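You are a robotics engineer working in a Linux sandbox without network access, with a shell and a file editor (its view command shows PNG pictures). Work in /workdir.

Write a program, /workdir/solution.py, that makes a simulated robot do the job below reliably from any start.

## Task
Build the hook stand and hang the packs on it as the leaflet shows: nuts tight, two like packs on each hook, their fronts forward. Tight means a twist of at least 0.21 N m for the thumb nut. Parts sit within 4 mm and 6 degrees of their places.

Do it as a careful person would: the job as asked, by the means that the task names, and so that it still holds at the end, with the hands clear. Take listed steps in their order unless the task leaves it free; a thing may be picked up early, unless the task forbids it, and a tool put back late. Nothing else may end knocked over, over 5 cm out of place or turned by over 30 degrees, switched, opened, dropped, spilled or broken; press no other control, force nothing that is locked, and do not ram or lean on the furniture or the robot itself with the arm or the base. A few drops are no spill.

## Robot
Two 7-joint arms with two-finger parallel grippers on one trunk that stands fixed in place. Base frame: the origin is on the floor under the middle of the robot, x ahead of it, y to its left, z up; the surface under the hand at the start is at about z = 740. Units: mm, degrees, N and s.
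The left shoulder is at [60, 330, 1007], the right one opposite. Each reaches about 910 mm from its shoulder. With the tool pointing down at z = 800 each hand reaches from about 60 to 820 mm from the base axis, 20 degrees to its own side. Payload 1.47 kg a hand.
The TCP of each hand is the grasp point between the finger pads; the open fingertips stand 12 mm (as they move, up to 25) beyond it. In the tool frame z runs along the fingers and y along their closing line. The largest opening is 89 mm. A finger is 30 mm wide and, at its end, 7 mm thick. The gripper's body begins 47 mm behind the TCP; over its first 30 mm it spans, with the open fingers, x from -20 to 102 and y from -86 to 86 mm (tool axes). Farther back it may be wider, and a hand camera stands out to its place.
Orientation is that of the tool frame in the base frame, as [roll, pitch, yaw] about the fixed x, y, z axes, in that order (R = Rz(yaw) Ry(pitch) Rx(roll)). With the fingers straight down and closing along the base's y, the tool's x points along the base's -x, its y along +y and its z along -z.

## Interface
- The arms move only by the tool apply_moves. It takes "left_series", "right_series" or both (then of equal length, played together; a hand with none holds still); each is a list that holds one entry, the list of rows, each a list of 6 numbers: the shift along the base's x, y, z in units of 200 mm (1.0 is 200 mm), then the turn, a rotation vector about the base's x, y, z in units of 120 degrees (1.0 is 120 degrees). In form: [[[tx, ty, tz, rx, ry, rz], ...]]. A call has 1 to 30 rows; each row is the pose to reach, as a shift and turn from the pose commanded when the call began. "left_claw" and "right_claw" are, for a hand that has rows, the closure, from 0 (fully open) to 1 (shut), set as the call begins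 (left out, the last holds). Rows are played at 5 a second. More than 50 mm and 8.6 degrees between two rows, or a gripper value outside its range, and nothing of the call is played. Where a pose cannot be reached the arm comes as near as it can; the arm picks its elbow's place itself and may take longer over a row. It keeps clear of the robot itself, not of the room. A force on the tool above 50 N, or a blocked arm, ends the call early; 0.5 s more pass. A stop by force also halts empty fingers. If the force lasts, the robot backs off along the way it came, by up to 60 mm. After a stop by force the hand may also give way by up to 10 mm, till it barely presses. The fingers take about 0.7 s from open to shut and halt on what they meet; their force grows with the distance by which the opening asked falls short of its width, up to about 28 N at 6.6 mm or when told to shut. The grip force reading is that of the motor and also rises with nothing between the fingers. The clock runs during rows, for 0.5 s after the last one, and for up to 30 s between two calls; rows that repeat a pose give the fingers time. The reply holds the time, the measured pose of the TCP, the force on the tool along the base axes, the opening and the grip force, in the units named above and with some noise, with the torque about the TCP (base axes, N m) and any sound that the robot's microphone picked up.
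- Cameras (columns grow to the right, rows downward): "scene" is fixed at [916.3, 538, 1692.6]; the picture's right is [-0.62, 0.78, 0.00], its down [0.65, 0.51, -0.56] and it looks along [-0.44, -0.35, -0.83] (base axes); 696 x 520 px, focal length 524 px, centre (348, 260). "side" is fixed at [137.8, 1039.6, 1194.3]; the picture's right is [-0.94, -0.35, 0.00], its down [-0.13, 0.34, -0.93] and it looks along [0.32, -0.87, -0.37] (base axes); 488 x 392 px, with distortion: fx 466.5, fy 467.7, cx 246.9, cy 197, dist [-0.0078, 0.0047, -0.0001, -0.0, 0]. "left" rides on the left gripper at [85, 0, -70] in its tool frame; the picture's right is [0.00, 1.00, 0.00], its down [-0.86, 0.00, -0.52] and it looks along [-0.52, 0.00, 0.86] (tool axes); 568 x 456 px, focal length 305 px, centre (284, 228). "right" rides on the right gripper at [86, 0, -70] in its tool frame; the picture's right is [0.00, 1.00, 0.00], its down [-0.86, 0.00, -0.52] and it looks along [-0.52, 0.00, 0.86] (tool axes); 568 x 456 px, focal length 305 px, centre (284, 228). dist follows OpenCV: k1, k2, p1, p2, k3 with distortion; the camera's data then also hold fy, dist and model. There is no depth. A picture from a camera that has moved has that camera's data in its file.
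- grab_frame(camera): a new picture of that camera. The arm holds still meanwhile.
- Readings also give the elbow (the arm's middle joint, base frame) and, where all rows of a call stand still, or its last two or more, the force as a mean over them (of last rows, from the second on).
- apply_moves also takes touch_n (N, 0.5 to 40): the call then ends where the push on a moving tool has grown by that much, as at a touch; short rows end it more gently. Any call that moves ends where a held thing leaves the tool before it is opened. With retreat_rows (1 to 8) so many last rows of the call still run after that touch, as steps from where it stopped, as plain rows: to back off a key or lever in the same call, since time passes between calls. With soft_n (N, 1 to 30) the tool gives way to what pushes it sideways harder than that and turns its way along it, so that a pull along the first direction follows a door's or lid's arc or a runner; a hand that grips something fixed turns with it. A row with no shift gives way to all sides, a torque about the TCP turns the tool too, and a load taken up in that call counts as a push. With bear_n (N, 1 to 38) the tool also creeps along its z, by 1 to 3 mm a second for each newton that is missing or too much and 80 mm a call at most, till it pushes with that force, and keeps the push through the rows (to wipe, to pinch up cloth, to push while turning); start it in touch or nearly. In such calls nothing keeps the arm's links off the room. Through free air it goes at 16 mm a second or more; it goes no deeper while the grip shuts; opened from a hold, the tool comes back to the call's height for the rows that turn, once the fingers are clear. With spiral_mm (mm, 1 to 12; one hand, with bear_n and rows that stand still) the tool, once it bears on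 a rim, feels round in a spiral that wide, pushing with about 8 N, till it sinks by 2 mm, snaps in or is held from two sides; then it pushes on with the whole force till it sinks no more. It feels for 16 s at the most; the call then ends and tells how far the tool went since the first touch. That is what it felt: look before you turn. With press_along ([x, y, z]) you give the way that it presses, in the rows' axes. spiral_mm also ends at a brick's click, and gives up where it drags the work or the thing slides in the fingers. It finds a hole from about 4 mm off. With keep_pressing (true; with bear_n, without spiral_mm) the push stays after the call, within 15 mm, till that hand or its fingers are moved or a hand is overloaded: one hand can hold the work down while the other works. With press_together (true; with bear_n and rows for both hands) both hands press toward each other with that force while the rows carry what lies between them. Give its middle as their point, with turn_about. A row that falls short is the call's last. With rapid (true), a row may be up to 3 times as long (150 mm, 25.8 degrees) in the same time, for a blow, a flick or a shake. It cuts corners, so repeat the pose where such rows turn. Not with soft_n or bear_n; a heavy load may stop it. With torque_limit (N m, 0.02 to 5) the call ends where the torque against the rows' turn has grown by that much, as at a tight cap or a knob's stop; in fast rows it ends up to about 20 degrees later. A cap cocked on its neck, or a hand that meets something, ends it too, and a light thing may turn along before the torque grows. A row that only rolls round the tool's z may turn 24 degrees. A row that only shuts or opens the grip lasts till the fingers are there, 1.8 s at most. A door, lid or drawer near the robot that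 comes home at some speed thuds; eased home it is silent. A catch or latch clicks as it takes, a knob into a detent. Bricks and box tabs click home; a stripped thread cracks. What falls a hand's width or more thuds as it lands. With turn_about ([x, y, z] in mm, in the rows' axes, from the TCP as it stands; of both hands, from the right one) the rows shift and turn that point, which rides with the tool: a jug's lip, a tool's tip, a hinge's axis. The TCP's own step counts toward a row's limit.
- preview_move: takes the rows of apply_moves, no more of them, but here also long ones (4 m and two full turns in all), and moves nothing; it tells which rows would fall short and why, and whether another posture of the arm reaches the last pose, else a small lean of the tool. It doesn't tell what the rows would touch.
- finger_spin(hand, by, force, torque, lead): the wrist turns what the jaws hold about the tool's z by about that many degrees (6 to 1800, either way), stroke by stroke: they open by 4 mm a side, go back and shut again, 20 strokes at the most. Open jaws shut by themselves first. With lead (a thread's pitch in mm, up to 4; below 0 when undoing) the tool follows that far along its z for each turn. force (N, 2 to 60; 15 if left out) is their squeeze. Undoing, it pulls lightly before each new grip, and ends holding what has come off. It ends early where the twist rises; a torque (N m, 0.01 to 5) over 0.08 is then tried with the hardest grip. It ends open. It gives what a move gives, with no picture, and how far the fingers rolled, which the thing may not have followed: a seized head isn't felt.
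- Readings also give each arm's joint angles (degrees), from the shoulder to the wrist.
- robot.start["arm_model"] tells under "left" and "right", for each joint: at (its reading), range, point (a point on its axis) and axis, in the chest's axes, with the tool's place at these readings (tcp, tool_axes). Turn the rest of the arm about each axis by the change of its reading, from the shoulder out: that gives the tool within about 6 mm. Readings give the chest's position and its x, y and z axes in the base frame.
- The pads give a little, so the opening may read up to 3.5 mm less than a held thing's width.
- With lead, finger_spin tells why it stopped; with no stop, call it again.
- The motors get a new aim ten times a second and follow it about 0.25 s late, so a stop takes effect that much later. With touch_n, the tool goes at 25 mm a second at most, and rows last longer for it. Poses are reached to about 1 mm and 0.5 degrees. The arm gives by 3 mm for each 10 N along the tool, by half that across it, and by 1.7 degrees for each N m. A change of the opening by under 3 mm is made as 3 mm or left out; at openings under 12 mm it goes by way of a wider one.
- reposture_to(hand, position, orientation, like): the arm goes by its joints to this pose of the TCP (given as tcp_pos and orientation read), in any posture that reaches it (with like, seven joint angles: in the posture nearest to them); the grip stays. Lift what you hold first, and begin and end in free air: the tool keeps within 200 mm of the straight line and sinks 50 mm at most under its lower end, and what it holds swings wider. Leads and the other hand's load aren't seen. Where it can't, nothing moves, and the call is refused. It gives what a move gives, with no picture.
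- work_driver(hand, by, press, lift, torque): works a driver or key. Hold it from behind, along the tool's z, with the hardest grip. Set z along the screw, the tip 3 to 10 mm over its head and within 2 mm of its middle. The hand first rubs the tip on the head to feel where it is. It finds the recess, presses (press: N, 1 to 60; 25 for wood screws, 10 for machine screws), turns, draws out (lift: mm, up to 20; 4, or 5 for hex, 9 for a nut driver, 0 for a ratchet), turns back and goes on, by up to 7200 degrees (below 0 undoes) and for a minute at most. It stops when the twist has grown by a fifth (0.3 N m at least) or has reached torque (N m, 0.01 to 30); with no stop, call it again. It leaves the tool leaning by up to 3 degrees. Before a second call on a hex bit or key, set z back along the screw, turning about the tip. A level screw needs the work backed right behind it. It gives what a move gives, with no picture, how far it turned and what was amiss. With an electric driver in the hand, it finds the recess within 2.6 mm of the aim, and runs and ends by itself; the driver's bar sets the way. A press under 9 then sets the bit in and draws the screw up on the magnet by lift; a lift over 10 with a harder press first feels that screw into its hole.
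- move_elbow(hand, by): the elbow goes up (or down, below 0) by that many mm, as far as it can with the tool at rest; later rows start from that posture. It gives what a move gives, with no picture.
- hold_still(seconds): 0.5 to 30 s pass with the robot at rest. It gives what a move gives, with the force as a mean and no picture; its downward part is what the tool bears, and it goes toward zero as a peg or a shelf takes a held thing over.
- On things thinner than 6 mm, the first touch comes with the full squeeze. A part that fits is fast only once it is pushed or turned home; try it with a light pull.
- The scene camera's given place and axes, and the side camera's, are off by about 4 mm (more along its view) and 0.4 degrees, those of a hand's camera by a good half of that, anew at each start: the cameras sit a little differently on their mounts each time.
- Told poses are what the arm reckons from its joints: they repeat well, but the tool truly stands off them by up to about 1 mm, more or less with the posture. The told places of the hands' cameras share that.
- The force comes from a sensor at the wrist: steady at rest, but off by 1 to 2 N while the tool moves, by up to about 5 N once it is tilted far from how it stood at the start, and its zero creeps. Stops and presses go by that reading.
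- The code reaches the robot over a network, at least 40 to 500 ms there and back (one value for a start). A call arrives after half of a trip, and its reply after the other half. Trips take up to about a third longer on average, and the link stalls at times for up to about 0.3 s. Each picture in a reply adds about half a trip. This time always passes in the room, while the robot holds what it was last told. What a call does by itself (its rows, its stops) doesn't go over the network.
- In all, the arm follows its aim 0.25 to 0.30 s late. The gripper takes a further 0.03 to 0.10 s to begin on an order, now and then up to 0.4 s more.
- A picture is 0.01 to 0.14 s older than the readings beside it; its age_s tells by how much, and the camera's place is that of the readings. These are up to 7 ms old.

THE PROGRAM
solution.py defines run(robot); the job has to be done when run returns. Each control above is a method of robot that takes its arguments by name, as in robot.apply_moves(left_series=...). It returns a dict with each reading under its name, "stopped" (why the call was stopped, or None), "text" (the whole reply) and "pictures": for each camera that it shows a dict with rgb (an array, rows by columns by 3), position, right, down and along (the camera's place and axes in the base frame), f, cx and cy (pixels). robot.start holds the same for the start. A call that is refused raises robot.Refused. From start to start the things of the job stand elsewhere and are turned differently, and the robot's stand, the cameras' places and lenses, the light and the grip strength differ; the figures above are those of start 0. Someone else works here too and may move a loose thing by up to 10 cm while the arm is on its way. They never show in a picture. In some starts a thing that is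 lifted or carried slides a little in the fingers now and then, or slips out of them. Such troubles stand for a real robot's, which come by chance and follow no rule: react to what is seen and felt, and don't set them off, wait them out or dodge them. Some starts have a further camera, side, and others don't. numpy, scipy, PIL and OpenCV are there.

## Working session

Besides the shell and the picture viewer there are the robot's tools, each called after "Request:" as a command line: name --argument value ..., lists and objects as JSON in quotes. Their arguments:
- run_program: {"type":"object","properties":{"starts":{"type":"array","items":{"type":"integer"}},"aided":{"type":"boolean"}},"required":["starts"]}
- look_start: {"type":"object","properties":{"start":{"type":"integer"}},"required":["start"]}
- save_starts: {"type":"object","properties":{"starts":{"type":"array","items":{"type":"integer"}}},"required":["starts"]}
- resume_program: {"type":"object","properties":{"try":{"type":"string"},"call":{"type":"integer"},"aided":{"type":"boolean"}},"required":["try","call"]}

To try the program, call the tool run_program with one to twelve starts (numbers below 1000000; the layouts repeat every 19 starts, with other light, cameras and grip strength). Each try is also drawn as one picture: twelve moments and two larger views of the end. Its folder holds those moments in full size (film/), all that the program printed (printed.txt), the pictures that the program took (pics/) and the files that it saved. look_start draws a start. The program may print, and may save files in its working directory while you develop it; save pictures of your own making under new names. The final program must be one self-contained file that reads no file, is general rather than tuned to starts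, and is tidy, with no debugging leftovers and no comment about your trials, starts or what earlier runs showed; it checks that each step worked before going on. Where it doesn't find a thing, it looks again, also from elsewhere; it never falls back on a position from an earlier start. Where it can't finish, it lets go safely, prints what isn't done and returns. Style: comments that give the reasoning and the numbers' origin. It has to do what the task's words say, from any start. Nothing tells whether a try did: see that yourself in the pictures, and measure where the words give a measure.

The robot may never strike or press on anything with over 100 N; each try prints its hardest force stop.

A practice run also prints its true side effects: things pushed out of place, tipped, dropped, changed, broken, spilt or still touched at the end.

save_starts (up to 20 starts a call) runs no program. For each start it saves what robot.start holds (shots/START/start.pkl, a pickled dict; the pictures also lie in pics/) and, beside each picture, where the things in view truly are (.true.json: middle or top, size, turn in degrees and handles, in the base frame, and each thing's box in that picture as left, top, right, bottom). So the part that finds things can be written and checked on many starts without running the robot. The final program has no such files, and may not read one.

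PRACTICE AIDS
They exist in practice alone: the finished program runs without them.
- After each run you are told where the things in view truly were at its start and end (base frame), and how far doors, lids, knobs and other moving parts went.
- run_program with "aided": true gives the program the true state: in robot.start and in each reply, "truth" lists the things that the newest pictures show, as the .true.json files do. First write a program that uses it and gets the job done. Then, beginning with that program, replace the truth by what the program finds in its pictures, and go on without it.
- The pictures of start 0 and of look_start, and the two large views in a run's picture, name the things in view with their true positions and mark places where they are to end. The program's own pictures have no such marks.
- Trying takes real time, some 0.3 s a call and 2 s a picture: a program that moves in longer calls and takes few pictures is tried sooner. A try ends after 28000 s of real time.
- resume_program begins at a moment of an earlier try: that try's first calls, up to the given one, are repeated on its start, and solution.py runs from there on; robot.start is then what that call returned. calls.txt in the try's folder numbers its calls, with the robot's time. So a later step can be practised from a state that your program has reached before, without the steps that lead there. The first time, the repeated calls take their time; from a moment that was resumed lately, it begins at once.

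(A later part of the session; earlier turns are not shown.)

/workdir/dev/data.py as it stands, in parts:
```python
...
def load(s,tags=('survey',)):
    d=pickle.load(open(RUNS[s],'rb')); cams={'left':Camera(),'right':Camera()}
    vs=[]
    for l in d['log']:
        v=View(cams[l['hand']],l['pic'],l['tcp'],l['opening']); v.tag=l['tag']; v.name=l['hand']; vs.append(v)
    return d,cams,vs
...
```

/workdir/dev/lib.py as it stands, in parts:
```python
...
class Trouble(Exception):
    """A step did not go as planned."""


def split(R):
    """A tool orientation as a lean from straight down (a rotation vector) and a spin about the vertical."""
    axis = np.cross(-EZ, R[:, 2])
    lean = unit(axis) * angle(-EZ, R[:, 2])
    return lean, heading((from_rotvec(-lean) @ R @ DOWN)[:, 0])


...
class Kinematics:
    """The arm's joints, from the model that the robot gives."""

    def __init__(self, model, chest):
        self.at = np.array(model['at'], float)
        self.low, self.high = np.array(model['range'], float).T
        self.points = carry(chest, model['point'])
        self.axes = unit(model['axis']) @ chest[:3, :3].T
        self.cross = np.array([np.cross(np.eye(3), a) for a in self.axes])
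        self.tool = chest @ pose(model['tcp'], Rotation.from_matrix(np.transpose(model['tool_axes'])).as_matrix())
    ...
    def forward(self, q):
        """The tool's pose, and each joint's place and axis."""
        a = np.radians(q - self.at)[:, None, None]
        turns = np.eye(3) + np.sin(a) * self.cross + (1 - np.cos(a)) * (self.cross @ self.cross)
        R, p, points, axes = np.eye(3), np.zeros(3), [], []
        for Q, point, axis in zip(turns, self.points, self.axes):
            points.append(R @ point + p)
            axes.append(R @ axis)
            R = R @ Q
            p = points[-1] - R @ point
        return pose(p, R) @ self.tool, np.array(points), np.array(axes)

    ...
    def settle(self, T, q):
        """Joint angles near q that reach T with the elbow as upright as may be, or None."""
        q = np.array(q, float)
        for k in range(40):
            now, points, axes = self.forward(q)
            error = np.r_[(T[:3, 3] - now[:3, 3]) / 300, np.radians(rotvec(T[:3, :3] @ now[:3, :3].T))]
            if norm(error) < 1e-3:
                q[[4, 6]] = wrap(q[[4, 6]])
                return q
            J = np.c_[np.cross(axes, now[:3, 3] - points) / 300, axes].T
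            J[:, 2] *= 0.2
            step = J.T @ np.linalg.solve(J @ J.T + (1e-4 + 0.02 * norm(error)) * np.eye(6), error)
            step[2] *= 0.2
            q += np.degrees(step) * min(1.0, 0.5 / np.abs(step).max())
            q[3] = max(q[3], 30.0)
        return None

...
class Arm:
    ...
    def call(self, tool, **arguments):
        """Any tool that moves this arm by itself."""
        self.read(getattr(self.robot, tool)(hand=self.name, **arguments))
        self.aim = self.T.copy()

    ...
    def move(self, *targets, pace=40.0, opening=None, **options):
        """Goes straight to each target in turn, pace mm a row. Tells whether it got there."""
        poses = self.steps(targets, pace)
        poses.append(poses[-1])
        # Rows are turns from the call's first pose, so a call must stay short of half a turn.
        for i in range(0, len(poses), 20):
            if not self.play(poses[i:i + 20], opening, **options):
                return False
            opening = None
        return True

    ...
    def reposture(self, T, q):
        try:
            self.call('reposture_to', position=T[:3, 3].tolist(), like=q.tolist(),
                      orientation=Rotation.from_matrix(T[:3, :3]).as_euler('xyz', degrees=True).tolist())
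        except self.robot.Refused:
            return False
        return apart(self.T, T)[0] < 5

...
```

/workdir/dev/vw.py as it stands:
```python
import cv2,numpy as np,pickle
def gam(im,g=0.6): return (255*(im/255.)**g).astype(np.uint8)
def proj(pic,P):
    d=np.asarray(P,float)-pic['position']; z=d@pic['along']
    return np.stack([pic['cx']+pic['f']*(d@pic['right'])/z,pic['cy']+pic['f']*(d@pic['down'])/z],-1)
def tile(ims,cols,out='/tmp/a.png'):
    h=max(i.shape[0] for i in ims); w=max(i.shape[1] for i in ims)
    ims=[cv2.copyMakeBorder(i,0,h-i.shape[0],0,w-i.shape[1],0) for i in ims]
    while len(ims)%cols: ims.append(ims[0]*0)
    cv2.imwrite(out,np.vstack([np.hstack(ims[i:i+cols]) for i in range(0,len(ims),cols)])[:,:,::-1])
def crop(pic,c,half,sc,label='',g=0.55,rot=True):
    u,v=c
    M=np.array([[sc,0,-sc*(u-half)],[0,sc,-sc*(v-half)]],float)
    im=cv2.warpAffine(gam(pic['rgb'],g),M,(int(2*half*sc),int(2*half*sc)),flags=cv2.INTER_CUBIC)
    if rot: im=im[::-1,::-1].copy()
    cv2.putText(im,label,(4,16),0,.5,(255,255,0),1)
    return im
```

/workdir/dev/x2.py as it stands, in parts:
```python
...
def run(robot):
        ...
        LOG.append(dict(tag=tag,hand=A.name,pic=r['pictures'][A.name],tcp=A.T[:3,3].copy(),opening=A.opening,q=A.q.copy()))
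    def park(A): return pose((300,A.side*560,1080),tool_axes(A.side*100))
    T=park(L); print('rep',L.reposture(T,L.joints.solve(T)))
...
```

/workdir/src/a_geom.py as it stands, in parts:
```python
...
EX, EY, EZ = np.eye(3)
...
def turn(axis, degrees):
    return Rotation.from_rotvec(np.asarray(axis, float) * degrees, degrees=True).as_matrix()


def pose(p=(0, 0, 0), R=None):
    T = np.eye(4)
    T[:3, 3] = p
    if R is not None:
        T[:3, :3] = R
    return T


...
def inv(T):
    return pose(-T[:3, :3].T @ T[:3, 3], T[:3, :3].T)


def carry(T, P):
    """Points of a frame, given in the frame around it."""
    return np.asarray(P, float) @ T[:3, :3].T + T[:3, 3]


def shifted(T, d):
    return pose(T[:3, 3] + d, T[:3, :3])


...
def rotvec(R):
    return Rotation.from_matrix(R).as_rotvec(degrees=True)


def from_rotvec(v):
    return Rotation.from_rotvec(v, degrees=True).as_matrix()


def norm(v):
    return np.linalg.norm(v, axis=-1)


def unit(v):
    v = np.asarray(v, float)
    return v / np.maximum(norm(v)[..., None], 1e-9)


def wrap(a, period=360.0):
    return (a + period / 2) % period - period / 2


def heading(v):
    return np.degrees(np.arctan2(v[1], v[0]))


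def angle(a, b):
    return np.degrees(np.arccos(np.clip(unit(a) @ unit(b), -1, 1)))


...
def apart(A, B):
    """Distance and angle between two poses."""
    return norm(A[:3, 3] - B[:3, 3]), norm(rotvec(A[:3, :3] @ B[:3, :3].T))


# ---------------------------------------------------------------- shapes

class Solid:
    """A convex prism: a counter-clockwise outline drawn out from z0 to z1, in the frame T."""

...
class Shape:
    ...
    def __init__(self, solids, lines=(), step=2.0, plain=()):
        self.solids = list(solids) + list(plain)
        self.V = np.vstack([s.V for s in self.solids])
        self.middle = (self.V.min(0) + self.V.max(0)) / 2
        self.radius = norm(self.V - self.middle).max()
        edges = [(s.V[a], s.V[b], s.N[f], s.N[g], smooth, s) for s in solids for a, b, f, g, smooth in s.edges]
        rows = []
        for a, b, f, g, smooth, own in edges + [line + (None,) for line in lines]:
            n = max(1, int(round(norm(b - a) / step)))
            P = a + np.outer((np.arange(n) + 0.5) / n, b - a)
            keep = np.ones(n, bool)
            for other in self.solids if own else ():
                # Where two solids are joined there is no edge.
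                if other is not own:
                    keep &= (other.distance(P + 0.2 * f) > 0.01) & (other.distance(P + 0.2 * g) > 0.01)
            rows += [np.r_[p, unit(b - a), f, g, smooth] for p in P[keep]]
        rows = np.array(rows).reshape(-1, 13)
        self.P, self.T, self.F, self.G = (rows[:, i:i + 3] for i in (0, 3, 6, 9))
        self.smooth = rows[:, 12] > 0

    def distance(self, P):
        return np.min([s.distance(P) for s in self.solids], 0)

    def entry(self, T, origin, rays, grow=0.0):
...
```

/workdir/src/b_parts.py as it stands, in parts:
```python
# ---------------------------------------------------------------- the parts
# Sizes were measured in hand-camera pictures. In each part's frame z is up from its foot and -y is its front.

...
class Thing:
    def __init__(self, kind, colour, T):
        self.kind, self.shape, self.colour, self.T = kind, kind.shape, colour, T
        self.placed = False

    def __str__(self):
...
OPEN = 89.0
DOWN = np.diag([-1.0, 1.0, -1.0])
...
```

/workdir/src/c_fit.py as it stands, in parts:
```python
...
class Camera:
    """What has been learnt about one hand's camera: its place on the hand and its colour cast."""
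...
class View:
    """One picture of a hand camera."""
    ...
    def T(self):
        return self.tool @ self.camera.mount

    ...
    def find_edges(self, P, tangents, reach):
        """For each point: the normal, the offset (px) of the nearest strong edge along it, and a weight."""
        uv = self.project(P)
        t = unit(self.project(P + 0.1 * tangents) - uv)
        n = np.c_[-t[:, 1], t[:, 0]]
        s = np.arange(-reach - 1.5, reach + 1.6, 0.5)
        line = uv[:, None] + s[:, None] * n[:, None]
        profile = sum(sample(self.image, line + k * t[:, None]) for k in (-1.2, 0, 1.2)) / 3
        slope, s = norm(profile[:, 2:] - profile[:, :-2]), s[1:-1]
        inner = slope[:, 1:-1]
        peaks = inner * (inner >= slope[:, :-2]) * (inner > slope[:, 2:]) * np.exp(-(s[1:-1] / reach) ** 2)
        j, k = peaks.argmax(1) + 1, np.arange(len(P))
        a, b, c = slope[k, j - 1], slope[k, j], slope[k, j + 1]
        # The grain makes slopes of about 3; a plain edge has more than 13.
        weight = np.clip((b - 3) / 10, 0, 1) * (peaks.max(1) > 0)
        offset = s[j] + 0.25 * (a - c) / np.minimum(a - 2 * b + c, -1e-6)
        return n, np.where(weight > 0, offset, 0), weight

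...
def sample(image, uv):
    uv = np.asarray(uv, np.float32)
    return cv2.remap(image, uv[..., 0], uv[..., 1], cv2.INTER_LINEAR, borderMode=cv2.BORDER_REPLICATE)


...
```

```bash
cd /workdir && cut -c1-150 runs/011_start0/printed.txt | head -22; python3 - <<'E'
import sys; sys.path.insert(0,'dev')
from data import *
d,c,vs=load(0); print(d.keys()); st=d['start']; print([k for k in st]); print(st['arm_model']['left']['point'])
for t in d['truth']: print(t['name'],end='; ')
E
```

```text
arrive [-0.2  0.2  0. ][ 0.1  -0.02  0.2 ]
 again [ 0.   0.3 -0.4][-0.   0.   0.2]
 trim [ 0.   0.3 -0.3][-0.   0.   0.2] [ 0.  -0.3  0.4]
 trim [0.  0.3 0.5][-0.   0.   0.1] [ 0.  -0.6  0.7]
 trim [ 0.7 -0.5 -0.4][-0.   0.   0.1] [ 0.  -0.9  0.2]
 down [ 0.1 -0.6 -0.6][ 0.1  -0.02  0.1 ]
 down [ 0.2 -0.9 -0.4][ 0.1  -0.02  0.1 ]
 down [-0.4 -0.3 -0.4][-0.   0.   0.2]
arrive [ 0.3  0.9 -0.7][ 0.  -0.2  0.2]
 again [ 0.1  0.7 -0.7][ 0.  -0.2  0.3]
 trim [ 0.1 -0.5  0.5][ 0.  -0.2  0.3] [-0.1 -0.7  0.7]
 trim [-0.1  0.3  0.4][ 0.  -0.2  0.3] [-0.2 -0.2  0.2]
 trim [-0.2  0.1 -0.9][ 0.  -0.2  0.3] [-0.1 -0.5 -0.2]
 down [ 0.  -0.2 -0.8][ 0.  -0.2  0.3]
 down [ 0.3 -0.3 -0.5][ 0.  -0.2  0.3]
 down [-0.4  0.  -0.4][ 0.  -0.2  0.3]
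[336 556 811] 45 [-56  21   0 122  27  76 -99] 0 every row is in reach
[496 217 774] 60 [  34   20   -1  144 -109   53 -135] 0 every row is in reach
[372 -27 868] 15 [ 43   7   0 127  21  45 -50] 0 every row is in reach
[635 475 847] 45 [  1  45  -1  78 -41  81 -70] 0 every row is in reach
[557 390 789] 45 [  -3   17   -2  135 -123   23 -131] 0 every row is in reach
[722 -87 874] 45 [ 34  47  -4  84 -29   6 -51] 0 every row is in reach
dict_keys(['log', 'truth', 'start'])
['stopped', 'text', 't', 'left_tcp_pos', 'left_orientation', 'left_wrist_force', 'left_wrist_torque', 'left_opening', 'left_grasp_force', 'left_joint angles', 'left_elbow', 'right_tcp_pos', 'right_orientation', 'right_wrist_force', 'right_wrist_torque', 'right_opening', 'right_grasp_force', 'right_joint angles', 'right_elbow', 'chest position', 'chest axes', 'truth', 'arm_model']
[[60.0, 330.0, 0.0], [60.0, 330.0, 0.0], [-26.7, 162.4, 224.1], [18.3, 172.7, 249.3], [335.4, 314.7, 299.9], [335.4, 314.7, 299.9], [401.7, 352.1, 203.0]]
hook stand base; square post; square post; crossbar; saddle hook; hair tie pack; hair tie pack; saddle hook; hair clip pack; hair clip pack; saddle hook; shower cap pack; shower cap pack; saddle hook; hair net pack; hair net pack; 
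```

```bash
cd /workdir && python3 - <<'E'
import re
p='src/a_geom.py'; s=open(p).read()
s=s.replace('''        self.middle = (self.V.min(0) + self.V.max(0)) / 2
        self.radius = norm(self.V - self.middle).max()
        edges =''','''        self.low, self.high = self.V.min(0), self.V.max(0)
        self.middle = (self.low + self.high) / 2
        self.radius = norm(self.V - self.middle).max()
        self.N, self.D = np.vstack([s.N for s in self.solids]), np.concatenate([s.D for s in self.solids])
        self.first_faces = np.cumsum([0] + [len(s.D) for s in self.solids[:-1]])
        # For clearances: points on every edge, 4 mm apart at the most.
        self.hull = np.unique(np.vstack([np.linspace(s.V[a], s.V[b], 2 + int(norm(s.V[a] - s.V[b]) / 4))
                                         for s in self.solids for a, b, *_ in s.edges]).round(1), axis=0)
        edges =''')
s=s.replace('''        return np.min([s.distance(P) for s in self.solids], 0)
''','''        return np.maximum.reduceat(P @ self.N.T - self.D, self.first_faces, -1).min(-1)
''')
s=s.replace('''

# ---------------------------------------------------------------- shapes
''','''

def between(A, B, share):
    return pose(A[:3, 3] + share * (B[:3, 3] - A[:3, 3]), from_rotvec(share * rotvec(B[:3, :3] @ A[:3, :3].T)) @ A[:3, :3])


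def line(corners, mm, degrees=8.0):
    """Poses in even steps from the first corner (left out) through the others."""
    poses = []
    for A, B in zip(corners, corners[1:]):
        n = int(max(1, *np.ceil(np.array(apart(A, B)) / (mm, degrees))))
        poses += [between(A, B, i / n) for i in range(1, n + 1)]
    return poses


# ---------------------------------------------------------------- shapes
''')
s=s.replace("for a, b, f, g, smooth, own in edges + [line + (None,) for line in lines]:","for a, b, f, g, smooth, own in edges + [edge + (None,) for edge in lines]:")
s+='''

def gap(a, A, b, B, enough):
    """The distance between the shapes a and b at the poses A and B, or enough if it is more than that."""
    M = inv(B) @ A
    if norm(carry(M, a.middle) - b.middle) < a.radius + b.radius + enough:
        for one, other, M in ((a, b, M), (b, a, inv(M))):
            P, near = carry(M, one.hull), max(enough, 0)
            P = P[((P > other.low - near) & (P < other.high + near)).all(1)]
            if len(P):
                enough = min(enough, other.distance(P).min())
    return enough


def lowest(shape, T):
    return (shape.V @ T[2, :3]).min() + T[2, 3]
'''
open(p,'w').write(s)

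p='src/b_parts.py'; s=open(p).read()
s=s.replace('''        self.placed = False
''','''        self.slot = None         # the slot that it is in, well seated or not
        self.placed = False      # whether it has been seen to sit as it should
        self.seen_by = None      # the arm that has measured it; the two arms reckon about 1.5 mm apart
''')
open(p,'w').write(s)
p='src/c_fit.py'; s=open(p).read()
s=s.replace("        line = uv[:, None] + s[:, None] * n[:, None]\n        profile = sum(sample(self.image, line + k","        across = uv[:, None] + s[:, None] * n[:, None]\n        profile = sum(sample(self.image, across + k")
open(p,'w').write(s)
E
cat > src/e_arm.py <<'E'


# ---------------------------------------------------------------- the arms

class Trouble(Exception):
    """A step did not go as planned."""


def split(R):
    """A tool orientation as a lean from straight down (a rotation vector) and a spin about the vertical."""
    lean = unit(np.cross(-EZ, R[:, 2])) * angle(-EZ, R[:, 2])
    return lean, heading((from_rotvec(-lean) @ R @ DOWN)[:, 0])


def tool_axes(spin, lean=(0, 0, 0)):
    return from_rotvec(lean) @ turn(EZ, spin) @ DOWN


def backed(T, distance):
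    """The tool drawn back along its fingers."""
    return shifted(T, -distance * T[:3, 2])


class Kinematics:
    """The arm's joints, from the model that the robot gives."""

    WRIST = 247.0                # from the TCP back to the wrist's height, by that model

    def __init__(self, model, chest, side):
        self.side = side
        self.at = np.array(model['at'], float)
        self.low, self.high = np.array(model['range'], float).T
        self.points = carry(chest, model['point'])
        self.axes = unit(model['axis']) @ chest[:3, :3].T
        self.cross = np.array([np.cross(np.eye(3), a) for a in self.axes])
        self.tool = chest @ pose(model['tcp'], Rotation.from_matrix(np.transpose(model['tool_axes'])).as_matrix())
        self.shoulder = self.points[0]
        # The first joint reads 0 when the arm points straight ahead; it may count either way round.
        self.sense = np.sign(self.axes[0][2])

    def forward(self, q):
        """The tool's pose, and each joint's place and axis."""
        a = np.radians(q - self.at)[:, None, None]
        turns = np.eye(3) + np.sin(a) * self.cross + (1 - np.cos(a)) * (self.cross @ self.cross)
        R, p, points, axes = np.eye(3), np.zeros(3), [], []
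        for Q, point, axis in zip(turns, self.points, self.axes):
            points.append(R @ point + p)
            axes.append(R @ axis)
            R = R @ Q
            p = points[-1] - R @ point
        return pose(p, R) @ self.tool, np.array(points), np.array(axes)

    def converge(self, T, q):
        """Joint angles near q that reach T with the elbow as upright as may be, or None."""
        q = np.array(q, float)
        for _ in range(30):
            now, points, axes = self.forward(q)
            error = np.r_[(T[:3, 3] - now[:3, 3]) / 300, np.radians(rotvec(T[:3, :3] @ now[:3, :3].T))]
            if norm(error) < 3e-3:
                return q
            J = np.c_[np.cross(axes, now[:3, 3] - points) / 300, axes].T
            J[:, 2] *= 0.2
            step = J.T @ np.linalg.solve(J @ J.T + (1e-4 + 0.02 * norm(error)) * np.eye(6), error)
            step[2] *= 0.2
            q += np.degrees(step) * min(1.0, 0.5 / np.abs(step).max())
            q[3] = max(q[3], 30.0)
        return None

    def solve(self, T, margin=10.0, near=None):
        """An elbow-up posture for the pose, off the joints' ends, the trunk and the other arm's side; or None."""
        wrist = backed(T, self.WRIST)[:3, 3]
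        if not 200 < norm(wrist - self.shoulder) < 725 or norm(wrist[:2]) < 230 or self.side * T[1, 3] < -280:
            return None
        a = heading(wrist - self.shoulder)
        # The last joint is at its end when the camera's side of the hand faces the shoulder.
        first = self.sense * a, 10, 0, 110, 0, 60, self.sense * wrap(a - split(T[:3, :3])[1] - 180)
        q = self.converge(T, first if near is None else near)
        if q is not None and near is None:
            q[[4, 6]] = wrap(q[[4, 6]])
        if q is None or q[3] < 40 or np.any(q < self.low + margin) or np.any(q > self.high - margin):
            return None
        return q

    def polar(self, T, q=None):
        """A pose as radius, bearing, height, roll and lean about the shoulder. Even steps in these suit the joints."""
        lean, spin = split(T[:3, :3])
        d = T[:3, 3] - self.shoulder
        a, last = heading(d), 0 if q is None else self.sense * q[6]
        return np.r_[norm(d[:2]), a, T[2, 3], last + wrap(a - spin - 180 - last), (turn(EZ, -a) @ lean)[:2]]

    def unpolar(self, u):
        R = turn(EZ, u[1])
        return pose(self.shoulder * (1, 1, 0) + R @ (u[0], 0, u[2]), R @ tool_axes(-180 - u[3], (u[4], u[5], 0)))

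    @staticmethod
    def rows_between(u, v):
        """How many rows the way takes, a little under the 50 mm and 8.6 degrees that one may have."""
        d = v - u
        mm = norm([d[0], np.radians(d[1]) * max(u[0], v[0]), d[2]])
        return max(mm / 46, np.hypot(d[1] - d[3], norm(d[4:]) + abs(np.radians(d[1])) * max(norm(u[4:]), norm(v[4:]))) / 7.6)

    def arc(self, u, v, split_rows=1):
        n = split_rows * int(np.ceil(self.rows_between(u, v)))
        return [self.unpolar(u + (v - u) * i / n) for i in range(1, n + 1)]


class Load:
    """What a hand holds: G is the tool's pose in the thing's frame."""

    def __init__(self, thing, G, width):
        self.thing, self.G, self.width = thing, G, width


class Dropped(Trouble):
    def __init__(self, thing):
        super().__init__(f'the {thing} slipped out of the fingers')
        self.thing = thing


class Arm:
    def __init__(self, robot, name):
        self.robot, self.name = robot, name
        self.side = 1 if name == 'left' else -1
        start = robot.start
        chest = pose(start['chest position'], np.transpose(start['chest axes']))
        self.joints = Kinematics(start['arm_model'][name], chest, self.side)
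        self.camera, self.load = Camera(), None
        # Beside its shoulder and above everything, the hand is out of the other one's way.
        self.parking = pose((300, 560 * self.side, 1080), tool_axes(100 * self.side))
        self.read(start)
        self.aim, self.arrivals = self.T.copy(), 0

    def read(self, reply):
        n = self.name
        self.T = pose(reply[n + '_tcp_pos'], Rotation.from_euler('xyz', reply[n + '_orientation'], degrees=True).as_matrix())
        self.q = np.array(reply[n + '_joint angles'], float)
        self.opening, self.stopped = reply[n + '_opening'], reply['stopped'] or ''
        if self.load:
            self.load.thing.T = self.T @ inv(self.load.G)

    def call(self, tool, **arguments):
        """Any tool that moves this arm by itself."""
        self.read(getattr(self.robot, tool)(hand=self.name, **arguments))
        self.aim, self.arrivals = self.T.copy(), 0

    def play(self, poses, opening=None, **options):
        """One call of apply_moves through these poses. Tells whether the last one was reached."""
        rows = [np.r_[(T[:3, 3] - self.aim[:3, 3]) / 200, rotvec(T[:3, :3] @ self.aim[:3, :3].T) / 120].tolist() for T in poses]
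        if opening is not None:
            options[self.name + '_claw'] = float(np.clip(1 - opening / OPEN, 0, 1))
        self.read(self.robot.apply_moves(**{self.name + '_series': [rows]}, **options))
        distance, twist = apart(self.T, poses[-1])
        arrived = not self.stopped and distance < 5 and twist < 3
        # Rows count from the commanded pose, which is not told. After a stop it is near the measured one,
        # and from then on the mean of the readings in free air gives it.
        if not arrived or 'bear_n' in options:
            self.aim, self.arrivals = self.T.copy(), 0
        elif 'touch_n' in options or opening is not None:
            self.aim = poses[-1]
        else:
            self.arrivals += 1
            self.aim = between(poses[-1], self.T, max(1 / self.arrivals, 0.25))
        # The pads give by 3.5 mm at the most, so a narrower grip is empty.
        if self.load and ('left the tool' in self.stopped or self.opening < self.load.width - 5.5):
            thing, self.load = self.load.thing, None
            raise Dropped(thing)
        return arrived

    def follow(self, poses, opening=None, **options):
        """Plays any number of rows, and one more for the arm to catch up."""
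        poses = poses + poses[-1:]
        while poses:
            # Rows are turns from the call's first pose, so a call must stay short of half a turn.
            n = next((i for i, T in enumerate(poses[:30]) if apart(T, self.aim)[1] > 160), 30)
            if not self.play(poses[:n], opening, **options):
                return False
            poses, opening = poses[n:], None
        return True

    def move(self, *targets, pace=20.0, **options):
        """Goes straight to each target in turn, pace mm a row."""
        return self.follow(line([self.aim, *targets], pace), **options)

    def grip(self, opening):
        self.play([self.aim] * 2, opening)

    def reposture(self, T):
        q = self.joints.solve(T, 0)
        try:
            self.call('reposture_to', position=T[:3, 3].tolist(), **({} if q is None else {'like': q.tolist()}),
                      orientation=Rotation.from_matrix(T[:3, :3]).as_euler('xyz', degrees=True).tolist())
        except self.robot.Refused:
            return False
        return apart(self.T, T)[0] < 5

    def look(self):
        picture = self.robot.grab_frame(camera=self.name)['pictures'][self.name]
        return View(self.camera, picture, self.T[:3, 3], self.opening)
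E
cat dev/x2.py; grep -n "Picture\|age" runs/010_start0/calls.txt | head -5; sed -n 1,12p runs/010_start0/calls.txt | cut -c1-200
```

```text
SURVEY=[(330,150,0),(560,150,10),(650,330,80),(400,350,90),(670,350,180),(450,400,180),(400,450,270),(680,350,270),(620,80,270),(400,80,270)]
def run(robot):
    import time
    L,R=Arm(robot,'left'),Arm(robot,'right'); t0=time.time()
    truth={}
    def goto(A,T):
        q=A.joints.solve(T)
        if q is None: print('no ik',T[:3,3]); return False
        ok=A.move(*A.sweep(T,q),pace=48)
        if not ok: print('short',A.name,T[:3,3].round(),np.round(apart(A.T,T),1),A.q.round(),q.round())
        return True
    def shot(A,tag):
        r=robot.grab_frame(camera=A.name)
        for t in r['truth']: truth[(t['name'],tuple(t['centre']))]=t
        LOG.append(dict(tag=tag,hand=A.name,pic=r['pictures'][A.name],tcp=A.T[:3,3].copy(),opening=A.opening,q=A.q.copy()))
    def park(A): return pose((300,A.side*560,1080),tool_axes(A.side*100))
    T=park(L); print('rep',L.reposture(T,L.joints.solve(T)))
    for A in (R,L):
        for k,(x,y,s) in enumerate(SURVEY):
            T=pose((x,A.side*(y+(50 if A is R else 0)),1040),tool_axes(A.side*s))
            if k==0: print('rep',A.reposture(T,A.joints.solve(T)))
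            else: goto(A,T)
            shot(A,'survey')
        b=[t for t in truth.values() if 'base' in t['name']][0]; c=np.r_[b['centre'][:2],750]
        for s,back,d in ((250,0,270),(170,15,260),(90,25,250),(20,-15,260)):
            if goto(A,lookpose(c,d,A.side*s,back)): shot(A,'cal')
        if A is L:
            for t in list(truth.values()):
                if 'hook' in t['name'] and 'base' not in t['name'] and (t['tilt'] or t['centre'][2] not in (756,764)):
                    for s in (70,160,250):
                        if goto(A,lookpose(np.array(t['centre']),290,s)): shot(A,'odd')
        else: goto(A,park(A))
    print(time.time()-t0)
    pickle.dump(dict(log=LOG,truth=list(truth.values()),start={k:v for k,v in robot.start.items() if k!='pictures'}),open('survey.pkl','wb'))
1 1.1 s apply_moves
2 5.8 s apply_moves
3 10.4 s apply_moves
4 12.7 s apply_moves
5 18.8 s reposture_to
6 19.9 s apply_moves
7 22.8 s apply_moves
8 22.9 s grab_frame
9 24.1 s apply_moves
10 29.6 s apply_moves
11 33.8 s apply_moves
12 34.1 s grab_frame
```

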